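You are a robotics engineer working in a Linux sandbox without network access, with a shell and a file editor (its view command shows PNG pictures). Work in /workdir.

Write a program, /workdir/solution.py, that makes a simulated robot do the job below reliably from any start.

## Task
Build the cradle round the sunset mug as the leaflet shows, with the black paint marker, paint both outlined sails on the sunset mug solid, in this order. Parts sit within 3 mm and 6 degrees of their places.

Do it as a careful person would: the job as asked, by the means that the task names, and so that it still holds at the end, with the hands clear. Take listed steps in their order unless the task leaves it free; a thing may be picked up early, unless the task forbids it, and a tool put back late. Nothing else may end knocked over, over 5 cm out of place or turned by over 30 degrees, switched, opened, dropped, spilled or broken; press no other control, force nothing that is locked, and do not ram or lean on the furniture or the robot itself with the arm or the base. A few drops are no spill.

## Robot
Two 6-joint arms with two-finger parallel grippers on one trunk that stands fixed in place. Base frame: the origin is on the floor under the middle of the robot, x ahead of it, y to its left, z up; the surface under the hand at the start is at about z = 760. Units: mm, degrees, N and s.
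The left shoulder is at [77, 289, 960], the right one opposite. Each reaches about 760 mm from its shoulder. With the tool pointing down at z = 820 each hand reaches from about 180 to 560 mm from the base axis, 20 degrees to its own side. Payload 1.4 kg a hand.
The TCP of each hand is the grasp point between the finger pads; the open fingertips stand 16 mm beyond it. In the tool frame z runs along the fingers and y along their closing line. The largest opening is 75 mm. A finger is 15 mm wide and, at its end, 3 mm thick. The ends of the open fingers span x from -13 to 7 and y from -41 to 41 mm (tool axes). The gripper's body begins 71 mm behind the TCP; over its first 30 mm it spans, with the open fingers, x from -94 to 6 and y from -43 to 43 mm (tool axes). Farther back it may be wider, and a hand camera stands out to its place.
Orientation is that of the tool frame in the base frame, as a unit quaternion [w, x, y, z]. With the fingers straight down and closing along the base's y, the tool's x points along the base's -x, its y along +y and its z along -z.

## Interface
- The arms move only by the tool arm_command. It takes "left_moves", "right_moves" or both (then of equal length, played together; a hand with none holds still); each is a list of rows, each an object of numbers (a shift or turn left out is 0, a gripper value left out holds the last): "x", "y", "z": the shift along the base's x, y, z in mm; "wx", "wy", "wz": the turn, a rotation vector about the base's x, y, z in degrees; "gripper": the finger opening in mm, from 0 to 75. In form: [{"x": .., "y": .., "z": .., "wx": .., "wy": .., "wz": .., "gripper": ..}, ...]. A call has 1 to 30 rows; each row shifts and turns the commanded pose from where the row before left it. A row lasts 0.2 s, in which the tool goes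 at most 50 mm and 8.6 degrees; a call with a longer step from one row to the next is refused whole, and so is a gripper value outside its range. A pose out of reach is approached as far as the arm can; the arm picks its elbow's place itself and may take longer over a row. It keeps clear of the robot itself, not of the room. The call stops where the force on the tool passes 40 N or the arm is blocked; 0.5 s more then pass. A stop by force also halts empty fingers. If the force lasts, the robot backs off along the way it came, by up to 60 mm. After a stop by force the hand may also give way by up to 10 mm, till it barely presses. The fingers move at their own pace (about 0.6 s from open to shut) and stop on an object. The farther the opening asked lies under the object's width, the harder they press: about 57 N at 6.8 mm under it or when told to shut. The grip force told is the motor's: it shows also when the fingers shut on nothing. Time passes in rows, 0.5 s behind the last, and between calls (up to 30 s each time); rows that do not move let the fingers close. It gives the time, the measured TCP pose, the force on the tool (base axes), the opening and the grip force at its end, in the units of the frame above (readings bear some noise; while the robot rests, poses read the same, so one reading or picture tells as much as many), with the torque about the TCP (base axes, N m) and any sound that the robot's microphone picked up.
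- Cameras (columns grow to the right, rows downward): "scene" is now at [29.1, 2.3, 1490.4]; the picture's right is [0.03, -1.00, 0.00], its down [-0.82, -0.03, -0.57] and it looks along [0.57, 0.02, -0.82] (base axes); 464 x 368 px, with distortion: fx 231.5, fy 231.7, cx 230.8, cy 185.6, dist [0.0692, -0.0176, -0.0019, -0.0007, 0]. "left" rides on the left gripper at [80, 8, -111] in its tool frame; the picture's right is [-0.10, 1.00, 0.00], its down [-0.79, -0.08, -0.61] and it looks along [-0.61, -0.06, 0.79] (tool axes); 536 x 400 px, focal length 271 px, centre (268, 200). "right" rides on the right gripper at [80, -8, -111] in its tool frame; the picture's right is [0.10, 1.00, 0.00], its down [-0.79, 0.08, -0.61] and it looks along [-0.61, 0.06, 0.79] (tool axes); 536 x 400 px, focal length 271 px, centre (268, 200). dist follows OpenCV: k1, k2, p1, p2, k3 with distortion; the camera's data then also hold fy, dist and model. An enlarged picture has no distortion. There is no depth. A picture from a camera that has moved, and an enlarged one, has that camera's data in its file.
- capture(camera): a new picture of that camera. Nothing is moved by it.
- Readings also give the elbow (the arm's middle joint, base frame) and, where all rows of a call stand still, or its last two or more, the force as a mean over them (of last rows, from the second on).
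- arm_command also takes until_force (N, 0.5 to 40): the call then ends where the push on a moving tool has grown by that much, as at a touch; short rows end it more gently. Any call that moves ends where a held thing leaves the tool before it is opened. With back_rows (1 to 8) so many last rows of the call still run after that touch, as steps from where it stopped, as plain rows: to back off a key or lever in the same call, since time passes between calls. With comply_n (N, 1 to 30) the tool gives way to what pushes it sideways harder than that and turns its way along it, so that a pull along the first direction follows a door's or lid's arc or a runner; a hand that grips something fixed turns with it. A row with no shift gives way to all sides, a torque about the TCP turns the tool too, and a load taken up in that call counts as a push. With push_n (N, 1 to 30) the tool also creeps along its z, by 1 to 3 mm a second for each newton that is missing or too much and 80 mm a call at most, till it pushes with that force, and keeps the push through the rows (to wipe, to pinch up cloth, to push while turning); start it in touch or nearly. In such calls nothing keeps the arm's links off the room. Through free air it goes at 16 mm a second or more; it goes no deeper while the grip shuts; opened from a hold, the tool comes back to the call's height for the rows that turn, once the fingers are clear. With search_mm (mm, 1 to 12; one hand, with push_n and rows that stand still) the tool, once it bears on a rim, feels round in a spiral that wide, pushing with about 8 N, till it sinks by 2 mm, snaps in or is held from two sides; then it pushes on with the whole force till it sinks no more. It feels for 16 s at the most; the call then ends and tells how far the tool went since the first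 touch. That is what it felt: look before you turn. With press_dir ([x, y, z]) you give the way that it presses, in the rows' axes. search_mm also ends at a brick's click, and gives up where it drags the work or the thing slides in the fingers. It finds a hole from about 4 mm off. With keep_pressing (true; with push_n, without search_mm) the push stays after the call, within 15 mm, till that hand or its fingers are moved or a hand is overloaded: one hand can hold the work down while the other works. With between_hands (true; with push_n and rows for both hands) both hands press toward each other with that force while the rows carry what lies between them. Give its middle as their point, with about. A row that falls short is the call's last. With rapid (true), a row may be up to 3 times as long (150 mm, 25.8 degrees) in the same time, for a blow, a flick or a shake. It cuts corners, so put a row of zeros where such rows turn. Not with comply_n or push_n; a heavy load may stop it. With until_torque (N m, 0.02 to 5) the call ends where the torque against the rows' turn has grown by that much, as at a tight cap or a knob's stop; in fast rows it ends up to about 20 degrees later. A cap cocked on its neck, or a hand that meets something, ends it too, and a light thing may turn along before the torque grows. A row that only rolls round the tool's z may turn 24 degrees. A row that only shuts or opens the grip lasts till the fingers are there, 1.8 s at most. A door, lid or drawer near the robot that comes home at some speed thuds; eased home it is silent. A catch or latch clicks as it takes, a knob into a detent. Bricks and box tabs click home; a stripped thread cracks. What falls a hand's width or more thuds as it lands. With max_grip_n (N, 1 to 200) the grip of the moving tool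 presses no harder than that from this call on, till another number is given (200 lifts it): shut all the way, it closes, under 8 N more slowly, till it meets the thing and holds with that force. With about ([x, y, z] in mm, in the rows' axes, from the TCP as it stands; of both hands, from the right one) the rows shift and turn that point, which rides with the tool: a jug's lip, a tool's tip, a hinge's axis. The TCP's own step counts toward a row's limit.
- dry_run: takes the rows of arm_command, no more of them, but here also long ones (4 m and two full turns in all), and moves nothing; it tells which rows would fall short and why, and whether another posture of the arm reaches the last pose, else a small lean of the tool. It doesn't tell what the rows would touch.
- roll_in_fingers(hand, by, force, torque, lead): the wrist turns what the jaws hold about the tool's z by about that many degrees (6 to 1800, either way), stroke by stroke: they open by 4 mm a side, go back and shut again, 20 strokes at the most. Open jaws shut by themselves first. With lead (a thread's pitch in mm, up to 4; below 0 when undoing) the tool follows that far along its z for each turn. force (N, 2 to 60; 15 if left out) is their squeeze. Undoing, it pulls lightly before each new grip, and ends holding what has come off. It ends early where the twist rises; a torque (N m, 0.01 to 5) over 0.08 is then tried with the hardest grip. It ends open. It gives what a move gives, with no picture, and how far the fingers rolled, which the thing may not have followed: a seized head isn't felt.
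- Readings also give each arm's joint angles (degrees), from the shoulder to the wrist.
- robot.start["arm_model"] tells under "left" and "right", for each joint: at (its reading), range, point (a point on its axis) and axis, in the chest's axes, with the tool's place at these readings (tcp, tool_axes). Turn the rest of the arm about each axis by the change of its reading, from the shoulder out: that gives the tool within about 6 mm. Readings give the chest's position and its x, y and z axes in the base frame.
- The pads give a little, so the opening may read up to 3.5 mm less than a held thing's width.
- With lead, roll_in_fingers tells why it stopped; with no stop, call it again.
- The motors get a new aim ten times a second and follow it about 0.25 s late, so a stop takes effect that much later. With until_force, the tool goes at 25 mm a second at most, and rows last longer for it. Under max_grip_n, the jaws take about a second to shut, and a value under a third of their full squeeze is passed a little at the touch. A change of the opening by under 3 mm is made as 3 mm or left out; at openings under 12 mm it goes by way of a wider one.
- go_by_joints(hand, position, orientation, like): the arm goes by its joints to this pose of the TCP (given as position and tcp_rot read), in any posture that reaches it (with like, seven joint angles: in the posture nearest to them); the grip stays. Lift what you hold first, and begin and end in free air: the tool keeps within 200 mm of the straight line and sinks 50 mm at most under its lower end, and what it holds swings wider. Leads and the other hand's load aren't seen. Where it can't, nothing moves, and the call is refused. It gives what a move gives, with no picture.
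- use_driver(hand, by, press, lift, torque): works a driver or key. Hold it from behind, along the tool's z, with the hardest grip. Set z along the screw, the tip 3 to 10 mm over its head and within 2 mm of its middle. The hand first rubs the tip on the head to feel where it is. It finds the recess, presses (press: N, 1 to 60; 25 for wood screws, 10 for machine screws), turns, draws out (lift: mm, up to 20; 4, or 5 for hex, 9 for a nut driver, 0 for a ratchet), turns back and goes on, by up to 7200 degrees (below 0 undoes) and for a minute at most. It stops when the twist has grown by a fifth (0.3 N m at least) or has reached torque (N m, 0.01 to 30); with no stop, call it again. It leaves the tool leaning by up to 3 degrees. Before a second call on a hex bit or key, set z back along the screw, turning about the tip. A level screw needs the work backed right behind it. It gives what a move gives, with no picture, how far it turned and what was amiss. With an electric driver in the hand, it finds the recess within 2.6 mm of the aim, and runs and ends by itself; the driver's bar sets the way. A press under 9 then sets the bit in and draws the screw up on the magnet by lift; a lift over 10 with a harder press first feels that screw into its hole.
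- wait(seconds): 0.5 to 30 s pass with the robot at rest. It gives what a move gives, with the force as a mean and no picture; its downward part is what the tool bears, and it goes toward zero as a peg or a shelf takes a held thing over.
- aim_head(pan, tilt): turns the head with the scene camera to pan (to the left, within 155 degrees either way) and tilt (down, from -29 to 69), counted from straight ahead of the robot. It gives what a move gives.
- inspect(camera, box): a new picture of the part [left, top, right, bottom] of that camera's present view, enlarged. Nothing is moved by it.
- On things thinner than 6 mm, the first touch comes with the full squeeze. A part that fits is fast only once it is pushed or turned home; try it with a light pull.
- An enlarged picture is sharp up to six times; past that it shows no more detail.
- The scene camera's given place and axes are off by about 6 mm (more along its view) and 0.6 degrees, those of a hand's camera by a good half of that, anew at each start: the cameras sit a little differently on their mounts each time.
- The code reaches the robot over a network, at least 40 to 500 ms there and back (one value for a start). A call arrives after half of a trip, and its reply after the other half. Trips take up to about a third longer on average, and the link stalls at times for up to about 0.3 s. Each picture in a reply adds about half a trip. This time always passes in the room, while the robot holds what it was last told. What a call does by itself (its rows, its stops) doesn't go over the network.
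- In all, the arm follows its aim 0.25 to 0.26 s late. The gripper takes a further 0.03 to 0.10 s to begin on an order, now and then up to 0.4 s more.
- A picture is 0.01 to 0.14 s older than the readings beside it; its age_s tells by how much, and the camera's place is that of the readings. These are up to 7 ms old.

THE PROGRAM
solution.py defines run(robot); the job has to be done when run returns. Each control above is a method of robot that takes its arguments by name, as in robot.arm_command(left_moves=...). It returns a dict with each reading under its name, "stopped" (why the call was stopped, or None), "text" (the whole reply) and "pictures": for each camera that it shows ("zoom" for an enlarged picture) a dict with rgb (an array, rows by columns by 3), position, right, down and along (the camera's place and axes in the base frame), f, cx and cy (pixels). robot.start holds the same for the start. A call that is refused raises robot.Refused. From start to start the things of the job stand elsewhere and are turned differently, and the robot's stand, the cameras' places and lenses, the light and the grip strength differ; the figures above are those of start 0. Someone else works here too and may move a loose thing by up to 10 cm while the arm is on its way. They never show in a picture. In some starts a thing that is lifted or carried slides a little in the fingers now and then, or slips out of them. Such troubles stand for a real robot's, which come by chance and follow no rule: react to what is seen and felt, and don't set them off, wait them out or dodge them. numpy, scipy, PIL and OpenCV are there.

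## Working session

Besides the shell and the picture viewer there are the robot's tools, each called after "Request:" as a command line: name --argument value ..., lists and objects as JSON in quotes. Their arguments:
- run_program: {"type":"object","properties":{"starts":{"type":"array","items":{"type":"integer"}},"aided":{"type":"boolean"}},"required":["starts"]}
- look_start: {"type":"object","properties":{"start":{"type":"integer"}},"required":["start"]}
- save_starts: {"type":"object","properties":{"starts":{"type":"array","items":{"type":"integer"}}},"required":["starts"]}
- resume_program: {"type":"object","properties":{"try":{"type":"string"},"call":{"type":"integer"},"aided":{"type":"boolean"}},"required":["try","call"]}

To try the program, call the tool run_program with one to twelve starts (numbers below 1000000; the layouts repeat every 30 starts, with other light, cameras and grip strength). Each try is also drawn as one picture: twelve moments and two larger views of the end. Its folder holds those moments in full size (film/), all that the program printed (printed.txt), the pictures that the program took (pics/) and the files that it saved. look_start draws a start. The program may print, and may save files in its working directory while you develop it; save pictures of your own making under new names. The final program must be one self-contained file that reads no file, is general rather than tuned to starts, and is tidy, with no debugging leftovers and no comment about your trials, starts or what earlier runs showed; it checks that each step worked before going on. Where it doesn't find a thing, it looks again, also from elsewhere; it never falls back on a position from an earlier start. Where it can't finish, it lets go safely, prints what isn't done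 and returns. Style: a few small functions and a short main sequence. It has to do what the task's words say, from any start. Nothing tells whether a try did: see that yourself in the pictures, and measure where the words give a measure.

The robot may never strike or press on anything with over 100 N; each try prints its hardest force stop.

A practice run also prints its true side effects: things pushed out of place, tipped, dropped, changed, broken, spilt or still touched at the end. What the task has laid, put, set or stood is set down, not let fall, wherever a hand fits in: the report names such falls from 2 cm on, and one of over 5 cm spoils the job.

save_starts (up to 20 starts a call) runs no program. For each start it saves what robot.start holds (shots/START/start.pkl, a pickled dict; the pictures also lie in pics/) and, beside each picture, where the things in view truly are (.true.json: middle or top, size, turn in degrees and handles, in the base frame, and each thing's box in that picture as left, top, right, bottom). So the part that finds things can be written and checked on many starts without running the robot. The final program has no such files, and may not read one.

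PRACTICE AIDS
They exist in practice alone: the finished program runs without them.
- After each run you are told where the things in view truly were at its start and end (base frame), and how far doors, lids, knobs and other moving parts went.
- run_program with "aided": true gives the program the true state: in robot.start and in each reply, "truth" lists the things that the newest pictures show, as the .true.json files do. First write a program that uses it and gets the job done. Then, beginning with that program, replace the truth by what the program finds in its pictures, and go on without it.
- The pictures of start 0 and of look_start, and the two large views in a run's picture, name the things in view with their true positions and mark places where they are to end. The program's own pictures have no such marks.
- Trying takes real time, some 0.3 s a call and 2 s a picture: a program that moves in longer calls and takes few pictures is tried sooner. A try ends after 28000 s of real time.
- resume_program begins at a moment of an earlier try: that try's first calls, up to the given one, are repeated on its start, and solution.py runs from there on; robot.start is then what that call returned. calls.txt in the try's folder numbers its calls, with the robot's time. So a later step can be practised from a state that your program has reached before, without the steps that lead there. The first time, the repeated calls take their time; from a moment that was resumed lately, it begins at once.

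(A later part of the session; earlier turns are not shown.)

```bash
cd /workdir && cat src/s3_vision.py
```

```text
# ---------------------------------------------------------------- pictures

# Each paint's range of hue, of saturation and of brightness, all from the logarithms of the colours.
PAINTS = {"pale": ((52, 85), (.09, .29), (-1, 9)), "amber": ((51.5, 68), (.3, .75), (-9, 9)),
          "brown": ((28, 51.5), (.17, .68), (-9, -.15)), "red": ((-5, 28), (.55, 9), (-9, 9)),
          "sunset": ((28, 88), (.55, 9), (-9, 9)), "blue": ((180, 230), (.25, 9), (-9, 9)),
          "black": ((-999, 999), (-9, .22), (-9, -.65)), "white": ((-999, 999), (-9, .1), (-.65, 9))}


def band(values, low, high, soft):
    return np.clip(np.minimum(values - low, high - values) / soft + .5, 0, 1)


def table_colour(rgb):
    pixels = rgb.reshape(-1, 3)[::7].astype(np.float32)
    grey = pixels[pixels.min(1) >= min(.8, (pixels.min(1) / (pixels.max(1) + 1)).max()) * pixels.max(1)]
    return np.median(grey[grey[:, 1] >= .7 * np.percentile(grey[:, 1], 85)], 0) + 1


class View:
    """A picture, scaled so that the table is about 1, with its pinhole camera."""

    def __init__(self, image, pose, f, centre):
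        self.image, self.pose, self.f, self.centre = image.astype(np.float32), pose, f, np.array(centre)
        self.eye, self.masks = spot(pose), {}
        self.light = cv2.GaussianBlur(self.image ** 2.2, (0, 0), .7)
        r, g, b = cv2.split(np.log(cv2.GaussianBlur(self.image, (0, 0), .8) + .04))
        self.tones = (np.degrees(np.arctan2(g - b, r - g)) + 60) % 360 - 60, np.hypot(r - g, g - b), r

    def paint(self, *names):
        """How surely each pixel shows one of these paints."""
        if names not in self.masks:
            masks = [[band(t, *limits, soft) for t, limits, soft in zip(self.tones, PAINTS[n], (5, .06, .2))] for n in names]
            self.masks[names] = np.prod(masks, 1).sum(0).clip(0, 1).astype(np.float32)
        return self.masks[names]

    def project(self, points):
        q = (points - self.eye) @ self.pose[:3, :3]
        return q[..., :2] / np.maximum(q[..., 2:], 5) * self.f + self.centre

    def ray(self, uv):
        flat = (np.asarray(uv) - self.centre) / self.f
        return flat @ self.pose[:3, :2].T + self.pose[:3, 2]

    def on_level(self, uv, z):
        ray = self.ray(uv)
        return self.eye + ray * (z - self.eye[2]) / ray[..., 2:]

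    def inside(self, uv, margin=3):
        return ((uv > margin) & (uv < np.array(self.image.shape[1::-1]) - 1 - margin)).all(-1)

    def toward(self, point, pixel, size):
        """This picture as a small camera at the same place would see it, aimed at point."""
        ahead = unit(point - self.eye)
        pose = frame(unit(np.cross(ahead, self.pose[:3, 0])), ahead, self.eye)
        f, centre = norm(point - self.eye) / pixel, (size - 1) / 2
        rays = (np.dstack(np.meshgrid(range(size), range(size))) - centre) / f @ pose[:3, :2].T + ahead
        smooth = cv2.GaussianBlur(self.image, (0, 0), .3 * self.f / f + .1)
        return View(sample(smooth, self.project(self.eye + 100 * rays)), pose, f, (centre, centre))

    def cover(self, things, paint=None, grow=1):
        """The pixels where the things show, or their parts of one paint."""
        mask = np.zeros(self.image.shape[:2], np.uint8)
        for thing in things:
            for solid in thing.kind.solids:
                if paint is None or solid.paint in (paint, "any"):
                    fill(mask, self.project(apply(thing.pose, solid.corners)), 1)
        return cv2.dilate(mask, disc(grow))


def picture_view(picture, pose=None, like=None):
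    """A robot's picture as a View; like is a picture of the same camera that shows its colour cast."""
    if pose is None:
        ahead = unit(np.array(picture["along"]))
        pose = frame(unit(np.cross(ahead, picture["right"])), ahead, picture["position"])
    white = table_colour((like or picture)["rgb"])
    rgb = picture["rgb"] * (white[1] / white)
    return View(rgb / max(table_colour(rgb)[1], np.percentile(rgb[..., 0], 70)), pose, picture["f"], (picture["cx"], picture["cy"]))


def enlarge(robot, camera, lens, points, margin):
    """A new picture of the part of a camera's view that holds these points, given in its own frame."""
    size = np.array(lens["rgb"].shape[1::-1])
    low, high = ((points[:, :2] + m) / points[:, 2:].clip(20) * lens["f"] + (lens["cx"], lens["cy"]) for m in (-margin, margin))
    low, high = low.min(0).clip(0, size - 40), high.max(0).clip(40, size)
    if (high - low > .9 * size[0]).any():
        return robot.capture(camera=camera)["pictures"][camera]
    return robot.inspect(camera=camera, box=np.r_[low, high].astype(int).tolist())["pictures"]["zoom"]


def sample(image, uv):
    uv = uv.astype(np.float32)
    return cv2.remap(image, uv[..., 0], uv[..., 1], cv2.INTER_LINEAR, borderMode=cv2.BORDER_REPLICATE)


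def disc(radius):
    return cv2.getStructuringElement(cv2.MORPH_ELLIPSE, (2 * radius + 1, 2 * radius + 1))


def fill(mask, uv, value):
    cv2.fillConvexPoly(mask, cv2.convexHull((uv.clip(-9000, 9000) * 8).astype(np.int32)), value, shift=3)


def shown_outline(shape, T, eye, step, others):
    outline = shape.outline(apply(inv(T), eye), step)
    for other in others:
        back, margin = inv(other.pose), -1 if other.kind in (BASE, BOARD) else 1
        outline = outline[~other.kind.hides(apply(back, eye), apply(back @ T, outline[:, :3]), margin)]
    return outline


def edges_across(view, uv, normal, reach, paints, groups):
    """Offsets and strengths of the picture's edges along each normal that have the right paint behind them."""
    steps = np.arange(-reach - 3, reach + 4.)
    line = uv[:, None] + normal[:, None] * steps[:, None]
    light = sum(sample(view.light, line + side * normal[:, None, ::-1] * (1, -1)) for side in (-1.5, 0, 1.5)) / 3
    slope = norm(light[:, 3:-1] - light[:, 1:-3], axis=2)
    a, b, c = slope[:, :-2], slope[:, 1:-1], slope[:, 2:]
    offset = steps[3:-3] + np.clip(.5 * (a - c) / np.minimum(a - 2 * b + c, -1e-6), -.5, .5)
    tone = light ** .3
    strength = np.clip(norm(tone[:, 4:-2] - tone[:, 2:-4], axis=2) * 12 - .25, 0, 1)
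    paint = sum(sample(view.paint(*paints[int(k)]), line) * (groups == k)[:, None] for k in np.unique(groups))
    return offset, strength * ((b >= a) & (b > c)) * (paint[:, :-6] * (1 - .4 * paint[:, 6:]) + .05)


def likely_steps(T, doubt, axes):
    """The nudges of T, as columns, that shift and turn it by doubt along and about these axes."""
    R = axes[:3, :3]
    return np.block([[R, np.radians(np.cross(R.T, spot(T) - spot(axes)).T)], [0 * R, R]]) * doubt


def fit(shape, start, view, slack, doubt, others=(), axes=None, guess=np.zeros(6)):
    """Moves a shape onto the picture's edges from up to slack away, beginning guess times its doubt off.

    Returns the pose, and for each point of the outline whether an edge lies there."""
    steps = likely_steps(start, doubt, shift(spot(start)) if axes is None else axes)
    T, prior = nudge(start, steps @ guess), inv(steps @ steps.T)
    pixel = norm(spot(T) - view.eye) / view.f
    for reach in (np.geomspace(slack, shape.slop, 4) / pixel).clip(3).round():
        outline = shown_outline(shape, T, view.eye, 4 * pixel, others)
        points, runs, groups = np.hsplit(outline[view.inside(view.project(apply(T, outline[:, :3])))], (3, 6))
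        if len(points) < 12:
            return start, np.zeros(1, bool)
        uv = view.project(apply(T, points))
        normal = unit(view.project(apply(T, points + .1 * runs)) - uv)[:, ::-1] * (1, -1)
        offset, strength = edges_across(view, uv, normal, reach, shape.edge_paints, groups[:, 0])
        for spread in reach * np.array([.6, .45, .3, .25]):
            seen = apply(T, points)
            q = apply(inv(view.pose), seen)
            miss = offset - ((view.project(seen) - uv) * normal).sum(1)[:, None]
            vote = strength * np.exp(-.5 * (miss / spread) ** 2)
            votes = vote.sum(1)
            J = np.c_[normal, -(normal * q[:, :2]).sum(1) / q[:, 2]] * (view.f / q[:, 2:]) @ view.pose[:3, :3].T
            J = np.c_[J, np.radians(np.cross(seen - spot(T), J))]
            JW = J.T * votes / (votes + .15) / spread ** 2 * min(1, 80 / len(points))
            T = nudge(T, np.linalg.solve(JW @ J + prior, JW @ ((vote * miss).sum(1) / (votes + 1e-9)) - prior @ gap(T, start)))
    return T, votes > .1


def match_paints(kind, turns, view, near, slack, others):
    """For each turn of a kind: how well its paints fit the picture within slack of near, and on which ray."""
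    pixel, size = kind.radius / 22, 58
    play = int(slack / pixel) + 1
    small = view.toward(near, pixel, size + 2 * play)
    masks = {p: (small.paint(p), small.cover(others, p).astype(np.float32)) for p in kind.paints}
    own = np.dstack([mask * (1 - .5 * taken) for mask, taken in masks.values()])
    stray = sum(mask * (1 - taken) for p, (mask, taken) in masks.items() if p != "white")
    scores, rays = [], []
    for T in turns:
        T, labels = moved_to(T, near), np.zeros((size, size), np.uint8)
        placed = [(apply(T, s.corners), kind.paints.index(s.paint) + 1) for s in kind.solids]
        for corners, label in sorted(placed, key=lambda s: -norm(s[0].mean(0) - view.eye)):
            fill(labels, small.project(corners) - play, label)
        body = (labels > 0).astype(np.float32)
        layers = (labels[..., None] == 1 + np.arange(len(kind.paints))).astype(np.float32)
        around = cv2.matchTemplate(stray, cv2.dilate(body, disc(4)) - body, cv2.TM_CCORR)
        _, score, _, at = cv2.minMaxLoc(cv2.matchTemplate(own, layers, cv2.TM_CCORR) / (body.sum() + around))
        scores.append(score)
        rays.append(small.ray(small.centre + at - play))
    return np.array(scores), unit(np.array(rays))


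def best_distinct(turns, scores, count):
    """Indices of the best scoring turns, no two of them alike."""
    scores, chosen = scores.copy(), []
    while len(chosen) < count and scores.max() > 0:
        chosen.append(scores.argmax())
        scores[(turns[:, :3, :3] * turns[chosen[-1], :3, :3]).sum((1, 2)) > 2.8] = 0
    return chosen
```

```bash
cd /workdir && cat src/s4_arm.py src/s5_bench.py src/s6_plan.py
```

```text
# ---------------------------------------------------------------- arms

LINKS = [((0, 0, 0), "z", 0), ((20, 0, 0), "y", 0), ((0, 0, 264), "y", -90), ((245, 0, 60), "y", 0),
         ((74, 0, 0), "z", 0), ((0, 0, 0), "x", 0)]
JOINT_LOW, JOINT_HIGH = np.array([(-110, -80, 30, -82, -68, -113), (110, 110, 168, 84, 68, 113)])
GIVE = np.degrees(1 / np.array([80e3, 80e3, 80e3, 10e3, 10e3, 10e3]))  # degrees per N mm
BACKLASH = np.array([.17, 0, 0, 0, 0, 0])
RUN_UP = np.array([.9, .7, .7, .7, 1.5, 1.5])
FINGER_POINTS, WRIST_POINTS = Shape([(FINGER, "black")]).skin(11), WRIST.skin(24)
Leg = namedtuple("Leg", "joints pace push", defaults=(25, np.zeros(3)))


def hand_points(opening):
    finger = FINGER_POINTS + (0, opening / 2, 0)
    return np.vstack([finger, finger * (1, -1, 1), WRIST_POINTS])


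def pointing(point, bearing, tilt=0, roll=0):
    """The tool at point, turned from straight down by tilt toward bearing."""
    return shift(point) @ turn("zyzy", bearing, -tilt, roll, 180)


def rows_between(A, B, **extra):
    step = gap(B, A)
    count = int(max(norm(step[:3]) / 49, norm(step[3:]) / 8.5)) + 1
    return [dict(zip(("x", "y", "z", "wx", "wy", "wz"), (step / count).tolist()), **extra)] * count


def kalman(doubt, H, noise, surprise):
    """The change of a state that a surprising measurement calls for; shrinks its covariance in place."""
    gain = doubt @ H.T @ inv(H @ doubt @ H.T + np.diag(np.square(noise)))
    doubt -= gain @ H @ doubt
    return gain @ surprise


def solve_joints(T, mount):
    x, y, z = (T[..., :3, k] for k in range(3))
    wrist = spot(T) - 166.3 * z - 44 * x - mount
    out = unit(wrist * (1, 1, 0))
    across = np.cross(Z, out)
    pitch = np.arctan2(-z[..., 2], (z * out).sum(-1))
    r, h = (wrist * out).sum(-1) - 20 - 74 * np.cos(pitch), wrist[..., 2] + 74 * np.sin(pitch)
    upper, lower, span = 264, np.hypot(245, 60), np.hypot(r, h)
    bend = np.arccos(np.clip((span ** 2 - upper ** 2 - lower ** 2) / (2 * upper * lower), -1, 1))
    shoulder = np.arctan2(r, h) - np.arctan2(lower * np.sin(bend), upper + lower * np.cos(bend))
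    elbow = bend + np.arctan2(60, 245)
    return np.degrees(np.stack([np.arctan2(out[..., 1], out[..., 0]), shoulder, elbow, pitch - shoulder - elbow + np.pi / 2,
                                np.arcsin((z * across).sum(-1).clip(-1, 1)),
                                np.arctan2((x * across).sum(-1), (y * across).sum(-1))], -1))


class Arm:
    """One soft arm. It learns how far its shoulder and joints are from their readings (offset, zero)."""

    def __init__(self, robot, side):
        self.robot, self.side = robot, side
        self.shoulder = np.array([60, 300 * SIDE[side], 960])
        self.offset = self.calibrated_offset = np.zeros(3)
        self.zero, self.held, self.picked_at = np.zeros(6), None, None
        self.doubt = np.diag(np.square([8, 8, 4, .5, .6, .8, 2.5, 2.5, 2.5]))
        self.note(robot.start)
        self.friction, self.lean = np.array([.37, .55, .5, .35, .4, .4]), np.zeros(6)
        self.aim, self.drift = self.reading, np.zeros(6)
        self.unsure = np.diag(np.square([5, 5, 5, .6, .6, .6, .1, .2, .2, .15, .15, .15]))
        self.lens = robot.start["pictures"][side]
        self.camera = inv(self.reading) @ picture_view(self.lens).pose
        tips, _ = fit(fingers(self.opening + .5, FINGER[3:]), np.eye(4), picture_view(self.lens, self.camera), 6, (3, 3, 3, .1, .1, .1))
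        self.camera = inv(tips) @ self.camera

    def note(self, reply):
        self.reading = shift(reply[self.side + "_position"])
        self.reading[:3, :3] = Rotation.from_quat(np.roll(reply[self.side + "_tcp_rot"], -1)).as_matrix()
        self.opening = reply[self.side + "_gripper_width"]

    @property
    def pose(self):
        return self.pose_at(solve_joints(self.reading, self.shoulder) - BACKLASH * self.lean)

    def bearing(self, point):
        return np.degrees(np.arctan2(*(point - self.shoulder)[1::-1]))

    def joints(self, poses):
        return solve_joints(poses, self.shoulder + self.offset) - self.zero

    def chain(self, joints):
        """The reading at these joint angles, and each joint's place and axis."""
        T, places, axes = shift(self.shoulder), [], []
        for (link, axis, zero), angle in zip(LINKS, joints):
            T = T @ shift(link) @ turn(axis, angle + zero)
            places.append(spot(T))
            axes.append(T[:3, "xyz".index(axis)])
        return T @ shift(166.3, 0, -44) @ turn("y", 90), np.array(places), np.array(axes)

    def pose_at(self, joints):
        return shift(self.offset) @ self.chain(joints + self.zero)[0]

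    def jacobian(self, joints, point):
        _, places, axes = self.chain(joints)
        return np.c_[np.radians(np.cross(axes, point - places)), axes].T

    def calibrate(self, seen, known):
        """Updates offset and zero so that what the hand's camera has seen lies where it is known to be."""
        riding = inv(self.pose) @ seen
        H = np.c_[np.eye(6, 3), self.jacobian(self.joints(self.pose), spot(seen))]
        self.doubt += np.diag(np.square([1.5, 1.5, .8] + [.03] * 3 + [.1] * 3))
        self.zero = self.zero + kalman(self.doubt, H, [.1] * 3 + [.25] * 3, gap(known, seen))[3:]
        self.offset = self.calibrated_offset = self.offset + spot(known) - spot(self.pose @ riding)

    def strain(self, poses):
        """How awkward the poses are; infinite out of reach."""
        q = self.joints(poses)
        spare = np.minimum(q - JOINT_LOW, JOINT_HIGH - q)
        return np.where(spare.min(-1) > 0, np.exp(-spare.clip(0) / 8).sum(-1) + 3 * (1 + poses[..., 2, 2]), np.inf)

    def steps(self, a, b, pace):
        apart = gap(self.chain(a)[0], self.chain(b)[0])
        return int(max(norm(apart[:3]), 6 * norm(apart[3:]), 6 * abs(a - b).max()) / pace) + 2

    def send(self, rows):
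        for k in range(0, len(rows), 30):
            reply = self.robot.arm_command(**{self.side + "_moves": rows[k:k + 30]})
            self.note(reply)
            if reply["stopped"]:
                self.aim, self.drift = self.reading, np.zeros(6)
                raise Setback(f"the {self.side} arm stopped: {reply['stopped']}")

    def command_for(self, joints, push, laden):
        """The pose to ask for so that the arm gets to these joints against friction, its load and a push."""
        T, places, axes = self.chain(joints)
        torque = np.cross(spot(T) - places, push)
        if self.held and laden:
            torque += np.cross(spot(T @ self.held.pose) - places, self.held.kind.weight * Z)
        return nudge(self.chain(joints + self.lean * self.friction + GIVE * (torque * axes).sum(1))[0], self.drift)

    def follow(self, *legs, laden=True, **gripper):
        at, push, rows = self.joints(self.pose), np.zeros(3), []
        for leg in legs:
            start, more = at, []
            for share in np.sin(np.linspace(0, np.pi / 2, self.steps(start, leg.joints, leg.pace) + 1)[1:]) ** 2:
                last, at = at, start + share * (leg.joints - start)
                self.lean = np.clip(self.lean + (at - last) / .1, -1, 1)
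                aim = self.command_for(at, push + min(1, 3 * share) * (leg.push - push), laden)
                more += rows_between(self.aim, aim, **gripper)
                self.aim = aim
            if len(rows) + len(more) > 30:
                self.send(rows)
                rows = []
            rows, push = rows + more, leg.push
        self.send(rows)

    def learn(self, wanted):
        """Updates drift and friction from where a move through free air came to rest."""
        H = np.c_[inv(self.jacobian(wanted, spot(self.reading))), np.diag(self.lean)]
        self.unsure += np.diag(np.square([.4, .4, .4, .04, .04, .04] + [.03] * 6))
        change = kalman(self.unsure, H, [.08, .15, .2, .2, .15, .2], (wanted - self.joints(self.pose)).clip(-2, 2))
        self.drift, self.friction = self.drift + change[:6], (self.friction + change[6:]).clip(0, 1.5)

    def go(self, *poses, pace=8, **gripper):
        self.follow(*(Leg(self.joints(T), pace) for T in poses), **gripper)

    def press(self, pose, push):
        """Changes the command straight to one that pushes so at this pose."""
        last, self.aim = self.aim, self.command_for(self.joints(pose), push, True)
        self.send(rows_between(last, self.aim))

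    def run_up(self, hover, goal):
        """Legs to goal by way of hover on which no joint turns back, so that friction acts alike each time."""
        a, b = self.joints(hover), self.joints(goal)
        return [Leg(a - RUN_UP * np.where(b - a < -.25, -1, 1) * np.where(abs(b - a) < .25, (1, 1, 1, 1, -1, 1), 1), 8), Leg(a, 6), Leg(b, 3)]

    def grip(self, opening):
        self.send([{"gripper": float(opening)}, {"x": 0}])

    def hiders(self):
        """What the hand itself puts into its camera's view."""
        return [Thing(fingers(self.opening), self.pose)]

    def look(self, points, margin):
        """A picture of these points with a margin round them, enlarged as far as that allows."""
        camera = self.pose @ self.camera
        picture = enlarge(self.robot, self.side, self.lens, apply(inv(camera), points), margin)
        return picture_view(picture, camera, self.lens)


# ---------------------------------------------------------------- the table and what is on it

FLAT = (9, 9, .001, .001, .001, 9)


def table_map(views):
    """Joins enlarged pictures into one that looks straight down, with 1 mm pixels on the table."""
    eye = views[0].eye
    y, x = np.meshgrid(np.arange(600, -600, -1.), np.arange(840, 195, -1.))
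    total, weight = np.zeros(x.shape + (3,)) + 1e-3, np.zeros(x.shape + (1,)) + 1e-3
    for view in views:
        uv = view.project(np.dstack([x, y, 0 * x + TABLE]))
        share = np.minimum(uv, np.array(view.image.shape[1::-1]) - 1 - uv).min(2, keepdims=True).clip(0, 30)
        total, weight = total + share * sample(view.image, uv), weight + share
    return View(total / weight, frame(-X, -Z, eye), eye[2] - TABLE, (600 - eye[1], 840 - eye[0]))


def possible_turns(kind):
    """The ways a kind can rest, or lean on something."""
    leans = [turn(axis, a) for axis in "xy" for a in range(20, 180, 20)] if kind in (REST, PAD) else []
    return [yaw @ T for T in kind.rests + leans for yaw in yaws(15 if kind.radius < 50 else 5)]


class Bench:
    """Where things are, as the head camera sees them."""

    def __init__(self, robot):
        self.robot, self.view, self.clutter, self.decoys = robot, None, [], []
        self.things = [Thing(kind, shift(500, 0, TABLE), lost=True)
                       for kind in (BASE, BOARD, MUG, PEG, PEG, PEG, VEE, VEE, REST, PAD, MARKER)]

    def the(self, kind):
        return next(t for t in self.things if t.kind is kind)

    def but(self, *left_out):
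        return [t for t in self.things if not t.lost and t not in left_out]

    def seats(self, kind):
        return [self.the(step.host).pose @ step.place for step in LEAFLET if step.kind is kind]

    def obstacles(self, *left_out):
        return self.but(*left_out) + self.clutter + [Thing(PLATE, np.eye(4))]

    def survey(self):
        """Pictures the whole table anew and finds everything in it."""
        lens = self.robot.capture(camera="scene")["pictures"]["scene"]
        back = inv(picture_view(lens).pose)
        tiles = [apply(back, rect(325, 400, (x, y, TABLE))) for x in (355, 680) for y in (-400, 0, 400)]
        self.take_stock(table_map([picture_view(enlarge(self.robot, "scene", lens, tile, 20)) for tile in tiles]))

    def take_stock(self, view):
        self.view = view
        for thing in self.but():
            self.recheck(thing)
        for thing in self.things:
            if thing.lost:
                self.search(thing)
        if not self.clutter and len(self.but()) == len(self.things):
            self.find_clutter()

    def put(self, thing, pose):
        """Notes a new pose; what sits in the base goes with it."""
        for rider in self.things if thing.kind is BASE else ():
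            if rider.seat:
                rider.pose = pose @ inv(thing.pose) @ rider.pose
        thing.pose, thing.lost = pose, False

    def recheck(self, thing):
        pose, hits = fit(thing.kind, thing.pose, self.view, 5, FLAT, self.but(thing))
        if len(hits) > 25 and hits.mean() < (.3 if thing.seat else .55):
            thing.lost, thing.seat = True, None
            if thing.kind is BASE:
                self.search(thing)
        elif not thing.seat:
            self.put(thing, pose)

    def rested(self, kind, T, ray):
        """The pose on this ray of the head camera at which the shape just touches what is under it."""
        for place in self.seats(kind):
            there = moved_to(T, self.view.eye + ray * (place[2, 3] - self.view.eye[2]) / ray[2])
            if norm(spot(there) - spot(place)) < 14 and norm(abs(T[2, :3]) - abs(place[2, :3])) < .25:
                return there
        slabs = [t for t in self.but() if t.kind in (BASE, BOARD) and kind.radius < 70]
        for height in range(24):
            level = TABLE + height - apply(T, kind.corners)[:, 2].min() + T[2, 3]
            T = moved_to(T, self.view.eye + ray * (level - self.view.eye[2]) / ray[2])
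            inside = [(apply(inv(s.pose) @ T, kind.points), s.kind.solids[0].corners.max(0)) for s in slabs]
            if not any((abs(p) < top - (3, 3, .4)).all(1).any() for p, top in inside):
                break
        return T

    def unlikely(self, thing, place):
        """Counts against places far from where a thing was or belongs, and those where a hand did not find it."""
        homes = [thing.pose] + [self.the(BOARD).pose @ shift(PAD_SOCKET * X)] * (thing.kind is PAD)
        return min(norm(place - spot(T)) for T in homes) / 1500 + sum(.15 for t, p in self.decoys if t is thing and norm(p - place) < 30)

    def likely_places(self, thing, others):
        """The middles of the patches that have about this thing's paints and size."""
        view, kind = self.view, thing.kind
        mask = sum(view.paint(p) * (1 - .6 * view.cover(others, p, 3)) for p in kind.paints if p != "white")
        mask = cv2.resize(mask, None, fx=.25, fy=.25, interpolation=cv2.INTER_AREA)
        size = np.median(kind.high - kind.low) / 10 + 1
        blobs = cv2.GaussianBlur(mask, (0, 0), size) - .7 * cv2.GaussianBlur(mask, (0, 0), 2 * size)
        v, u = np.nonzero((blobs == cv2.dilate(blobs, disc(int(size) + 1))) & (blobs > .04))
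        places = view.on_level(np.c_[u, v] * 4 + 1.5, TABLE + 20)
        return places[np.argsort([self.unlikely(thing, p) for p in places] - blobs[v, u])[:6]]

    def settle(self, thing, T, doubt=FLAT):
        """Fits a thing near this pose; the score is the share of its edges found, less if it cuts into another."""
        kind, others = thing.kind, self.but(thing)
        T, hits = max((fit(kind, T, self.view, slack + kind.radius / 12, doubt, others) for slack in (3, 9)), key=lambda f: f[1].mean())
        cuts = any(kind.distance(apply(inv(T) @ t.pose, t.kind.points)).min() < -4 for t in others if t.kind.radius < 50)
        return T, hits.mean() - .4 * cuts

    def search(self, thing):
        """Looks for a lost thing in all the ways it can rest."""
        kind, others, best = thing.kind, self.but(thing) + self.clutter, (.4, None)
        turns = np.array(possible_turns(kind) + self.seats(kind))
        for place in self.likely_places(thing, others):
            scores, rays = match_paints(kind, turns, self.view, place, .6 * kind.radius, others)
            scores -= .07 * (abs(turns[:, 2, :3]).max(1) < .99)
            for k in best_distinct(turns, scores - .31, 7):
                score = scores[k] - self.unlikely(thing, place)
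                if score + .5 > best[0]:
                    T, edges = self.settle(thing, self.rested(kind, turns[k], rays[k]))
                    best = max(best, (score + .5 * edges, T), key=lambda b: b[0])
        if best[1] is not None:
            self.put(thing, best[1])

    def find_clutter(self):
        """Everything else on the table, as upright prisms."""
        view = self.view
        shade = cv2.GaussianBlur((view.tones[2] * 100 + 200).clip(0, 200).astype(np.uint8), (0, 0), .8)
        mask = (cv2.Canny(shade, 14, 30, L2gradient=True) > 0) | (view.paint("white") < .5)
        mask = cv2.morphologyEx(mask * (1 - view.cover(self.things, grow=10)), cv2.MORPH_CLOSE, disc(11))
        ground = view.on_level(np.dstack(np.meshgrid(*map(range, mask.shape[::-1]))), TABLE)
        shadows = view.cover(self.things, grow=22)
        for height in (14, 58):
            foot = cv2.morphologyEx(mask & sample(mask, view.project(ground + .8 * height * Z)), cv2.MORPH_OPEN, disc(height // 4 + 1))
            for contour in cv2.findContours(foot, cv2.RETR_EXTERNAL, cv2.CHAIN_APPROX_SIMPLE)[0]:
                rim = cv2.approxPolyDP(cv2.convexHull(contour), 1, True)[:, 0]
                if len(rim) > 2 and not shadows[tuple(rim.mean(0).astype(int)[::-1])]:
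                    rim = view.on_level(rim, TABLE)
                    self.clutter.append(Thing(Shape([([rim, rim + height * Z], "any")]), np.eye(4)))


# ---------------------------------------------------------------- planning

Plan = namedtuple("Plan", "cost arm thing tool width put final")
HOVER, SET_DOWN_COST = 14, 3
MARKER_PLACE, SPARE_PLACES = (330, -510), [(310, 0), (330, 300)]
WORK_REACH = 330
BASE_MARKS = np.vstack([rect(146, 170, 22 * Z), ring(80, 22 * Z, 4)])


def room(poses, points, obstacles, enough=30):
    """For each pose, how far each of its points is from the nearest obstacle."""
    placed = (points @ poses[:, :3, :3].transpose(0, 2, 1) + spot(poses)[:, None]).reshape(-1, 3)
    free = np.full(len(placed), float(enough))
    low, high = placed.min(0) - enough, placed.max(0) + enough
    for other in obstacles:
        if (other.corners.max(0) > low).all() and (other.corners.min(0) < high).all():
            free = np.minimum(free, other.kind.distance(apply(inv(other.pose), placed), enough))
    return free.reshape(len(poses), -1)


def heights(poses, points):
    return poses[:, 2, :3] @ points.T + poses[:, 2, 3:] - TABLE


def tool_costs(arm, poses, openings, obstacles, thin=1):
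    """Strain plus a cost for being cramped; infinite where the hand would hit something."""
    costs, openings = arm.strain(poses).ravel(), np.broadcast_to(openings, poses.shape[:-2]).ravel()
    flat = poses.reshape(-1, 4, 4)
    for opening in np.unique(openings):
        points = hand_points(min(opening, 75))
        play = np.minimum(.03 * norm(points - (0, 0, 16), axis=1), 6)
        index = np.flatnonzero((costs < 4) & (openings == opening))
        for part in np.array_split(index, 1 + len(index) // 1500):
            free = (heights(flat[part], points) - play + np.where(points[:, 2] > 0, 8, 2)).min(1)
            free[heights(flat[part], np.array([(-5.5, 0, 16), (6.5, 0, 16)])).min(1) < -2.5] = -1
            if (free > 0).any():
                around = (room(flat[part[free > 0]], points[::thin], obstacles, 20) - play[::thin]).min(1)
                free[free > 0] = np.minimum(free[free > 0] + 3, around)
            costs[part] += np.where(free > 0, 2.5 * np.exp(-free.clip(0) / 3), np.inf)
    return np.where(arm.strain(flat) < 4, costs, np.inf).reshape(poses.shape[:-2])


def grip_costs(arms, kind, poses, obstacles, way_out, thin=1):
    """For each pose of a kind, the cost of each hold: of each grip with the first arm, then with the next."""
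    tools = poses[:, None] @ kind.grips
    return np.hstack([tool_costs(arm, tools, kind.widths + 12, obstacles, thin) + kind.grip_costs / 2 +
                      arm.strain(shift(way_out) @ tools) / 9 for arm in arms])


def blindness(cameras, mark, things):
    """For each pose of a hand's camera, whether it fails to see the mark."""
    q = np.einsum("nij,ni->nj", cameras[:, :3, :3], mark - spot(cameras))
    blind = (abs(q[:, :2]) > q[:, 2:] * (.95, .7)).any(1)
    for thing in things:
        blind |= thing.kind.hides(apply(inv(thing.pose), mark), apply(inv(thing.pose), spot(cameras)), 0)
    return blind


def seat_costs(arms, bench, thing, step):
    """The cost of seating a thing with each hold, and the pose it would then get. Only the last arm seats."""
    kind, base = thing.kind, bench.the(BASE)
    places = bench.the(step.host).pose @ step.place @ kind.twins
    costs = grip_costs(arms[-1:], kind, places, bench.obstacles(thing), base.pose[:3, :3] @ step.away + (step.depth + HOVER + 10) * Z)
    possible, others = np.isfinite(costs), bench.but(thing, base)
    cameras = (places[:, None] @ kind.grips)[possible] @ arms[-1].camera
    costs[possible] += blindness(cameras, spot(places[0]), others)
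    for mark in apply(base.pose, BASE_MARKS):
        costs[possible] += .25 * blindness(cameras, mark, others + [Thing(kind, places[0])])
    costs = np.pad(costs, ((0, 0), (len(kind.grips), 0)), constant_values=np.inf)
    return 2 * costs.min(0), places[costs.argmin(0)]


def free_spot(bench, thing, liked):
    """A clear place on the table near the liked one."""
    spots = np.array([shift(x, y, TABLE + 5) for x in range(270, 520, 20) for y in range(-540, 460, 20)])
    free = room(spots, np.zeros((1, 3)), bench.obstacles(thing), 70 + thing.kind.radius)[:, 0]
    return spot(spots[np.argmax(free - .3 * norm(spot(spots)[:, :2] - liked, axis=1))]) - 5 * Z


def resting_poses(bench, thing):
    """Poses in which a thing can be set down."""
    kind = thing.kind
    places = [free_spot(bench, thing, liked) for liked in ([MARKER_PLACE] if kind is MARKER else SPARE_PLACES)]
    return np.array([shift(place - apply(rest, kind.corners)[:, 2].min() * Z) @ yaw @ rest
                     for place, rest, yaw in product(places, kind.rests, yaws(120 if kind is PEG else 30))])


def plan_move(arms, bench, thing, final_costs, places, first=None, by_table=True, direct=True):
    """The first pick and put of the cheapest way to get a thing into a hold with a finite final cost."""
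    kind = thing.kind
    picks = grip_costs(arms, kind, thing.pose @ kind.twins, bench.obstacles(thing), 35 * Z)
    picks += np.repeat([0 if first in (None, arm) else SET_DOWN_COST for arm in arms], len(kind.grips))
    onward, final = final_costs, np.full(len(final_costs), direct)
    if by_table and not (direct and (picks + final_costs).min() < SET_DOWN_COST + final_costs.min() + 1):
        rests = resting_poses(bench, thing)[:, None] @ kind.twins
        costs = np.array([grip_costs(arms, kind, poses, bench.obstacles(thing), 35 * Z, 4) for poses in rests])
        holds, twins = costs.min(1), costs.argmin(1)
        for _ in range(4):
            by_rest = holds + SET_DOWN_COST * (1 + kind.weight) + (holds + onward).min(1, keepdims=True)
            onward = np.minimum(final_costs, by_rest.min(0))
        final &= final_costs <= onward
        onward = np.where(final, final_costs, by_rest.min(0))
        rest = by_rest.argmin(0)
        places = np.where(final[:, None, None], places, rests[rest, twins[rest, range(len(rest))]])
    twin, hold = np.unravel_index((picks + onward).argmin(), picks.shape)
    hand, grip = divmod(hold, len(kind.grips))
    return Plan(picks[twin, hold] + onward[hold], arms[hand], thing, kind.twins[twin] @ kind.grips[grip],
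                kind.widths[grip], places[hold] @ inv(kind.twins[twin]), final[hold])


def raised(arm, joints, height):
    """Joint angles that put the tool higher: straight up where the arm can, else by its shoulder."""
    higher = shift(height * Z) @ arm.pose_at(joints)
    if np.isfinite(arm.strain(higher)):
        return arm.joints(higher)
    return joints - (0, np.degrees(height / norm(spot(higher) - arm.shoulder)), 0, 0, 0, 0)


def spare_room(arm, route, points, obstacles):
    """By how much a route keeps more than a safe distance; near its ends it need not beat them."""
    poses = np.array([arm.pose_at(q) for a, b in zip(route, route[1:]) for q in np.linspace(a, b, arm.steps(a, b, 14))])
    free = np.minimum(room(poses, points, obstacles, 20), heights(poses, points)).min(1)
    wanted = [free[end] - 1 + .12 * norm(spot(poses) - spot(poses[end]), axis=1) - 2 for end in (0, -1)]
    return (free - np.minimum(14, np.minimum(*wanted))).min()


def travel(arm, bench, goal, **gripper):
    """Goes to a pose on the lowest route that is clear of everything."""
    start, end = arm.joints(arm.pose), arm.joints(goal)
    points = hand_points(max(arm.opening, gripper.get("gripper", 0)))
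    if arm.held:
        points = np.vstack([points, apply(arm.held.pose, arm.held.kind.points)])
    best = (-6, None)
    for up, down in sorted(product((0, 25, 55, 90, 130, 170), repeat=2), key=lambda lifts: sum(lifts) + max(lifts)):
        route = [start] + [raised(arm, q, lift) for q, lift in ((start, up), (end, down)) if lift] + [end]
        best = max(best, (spare_room(arm, route, points, bench.obstacles()), route), key=lambda b: b[0])
        if best[0] > 0:
            break
    if best[1] is None:
        raise Setback(f"no clear way for the {arm.side} hand")
    arm.follow(*(Leg(q, 18 if arm.held else 28) for q in best[1][1:]), **gripper)
    arm.learn(end)


def work_place(arm, bearing):
    """A pose of the base in which the arm reaches all seats: the mug will lie across its reach."""
    return shift(*arm.shoulder[:2], TABLE) @ turn("z", bearing) @ shift(WORK_REACH * X) @ turn("z", 90)


def drag_route(arm, bench, tool, turning):
    """Poses through which the base turns into a clear work place, or the end of one stroke toward it."""
    base, obstacles = bench.the(BASE), bench.obstacles(bench.the(BASE))
    points = np.vstack([BASE.points, apply(tool, hand_points(10)[::4])])
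    bearings = np.arange(-20, 21, 2)
    ends = np.array([work_place(arm, b) for b in bearings])
    end = ends[np.argmax(room(ends, points, obstacles, 60).min(1) - abs(bearings))]
    end, best = end if turning else moved_to(base.pose, spot(end) + 30 * X), (0, None)
    for aside in range(-60, 61, 15):
        via = shift(aside * Y) @ between(base.pose, end, 2)[0]
        poses = np.array(between(base.pose, via, 14) + between(via, end, 14))
        if np.isfinite(arm.strain(poses @ tool)).all():
            free = room(poses, points, obstacles, 45).min(1)
            stroke = poses[abs(norm(spot(poses) - spot(base.pose), axis=1) - 70).argmin()]
            best = max(best, (free.min() + free.mean() / 3 - abs(aside) / 20, [via, end] if turning else [stroke]), key=lambda b: b[0])
    if best[1] is None:
        raise Setback("no clear way for the cradle base")
    return best[1]
```

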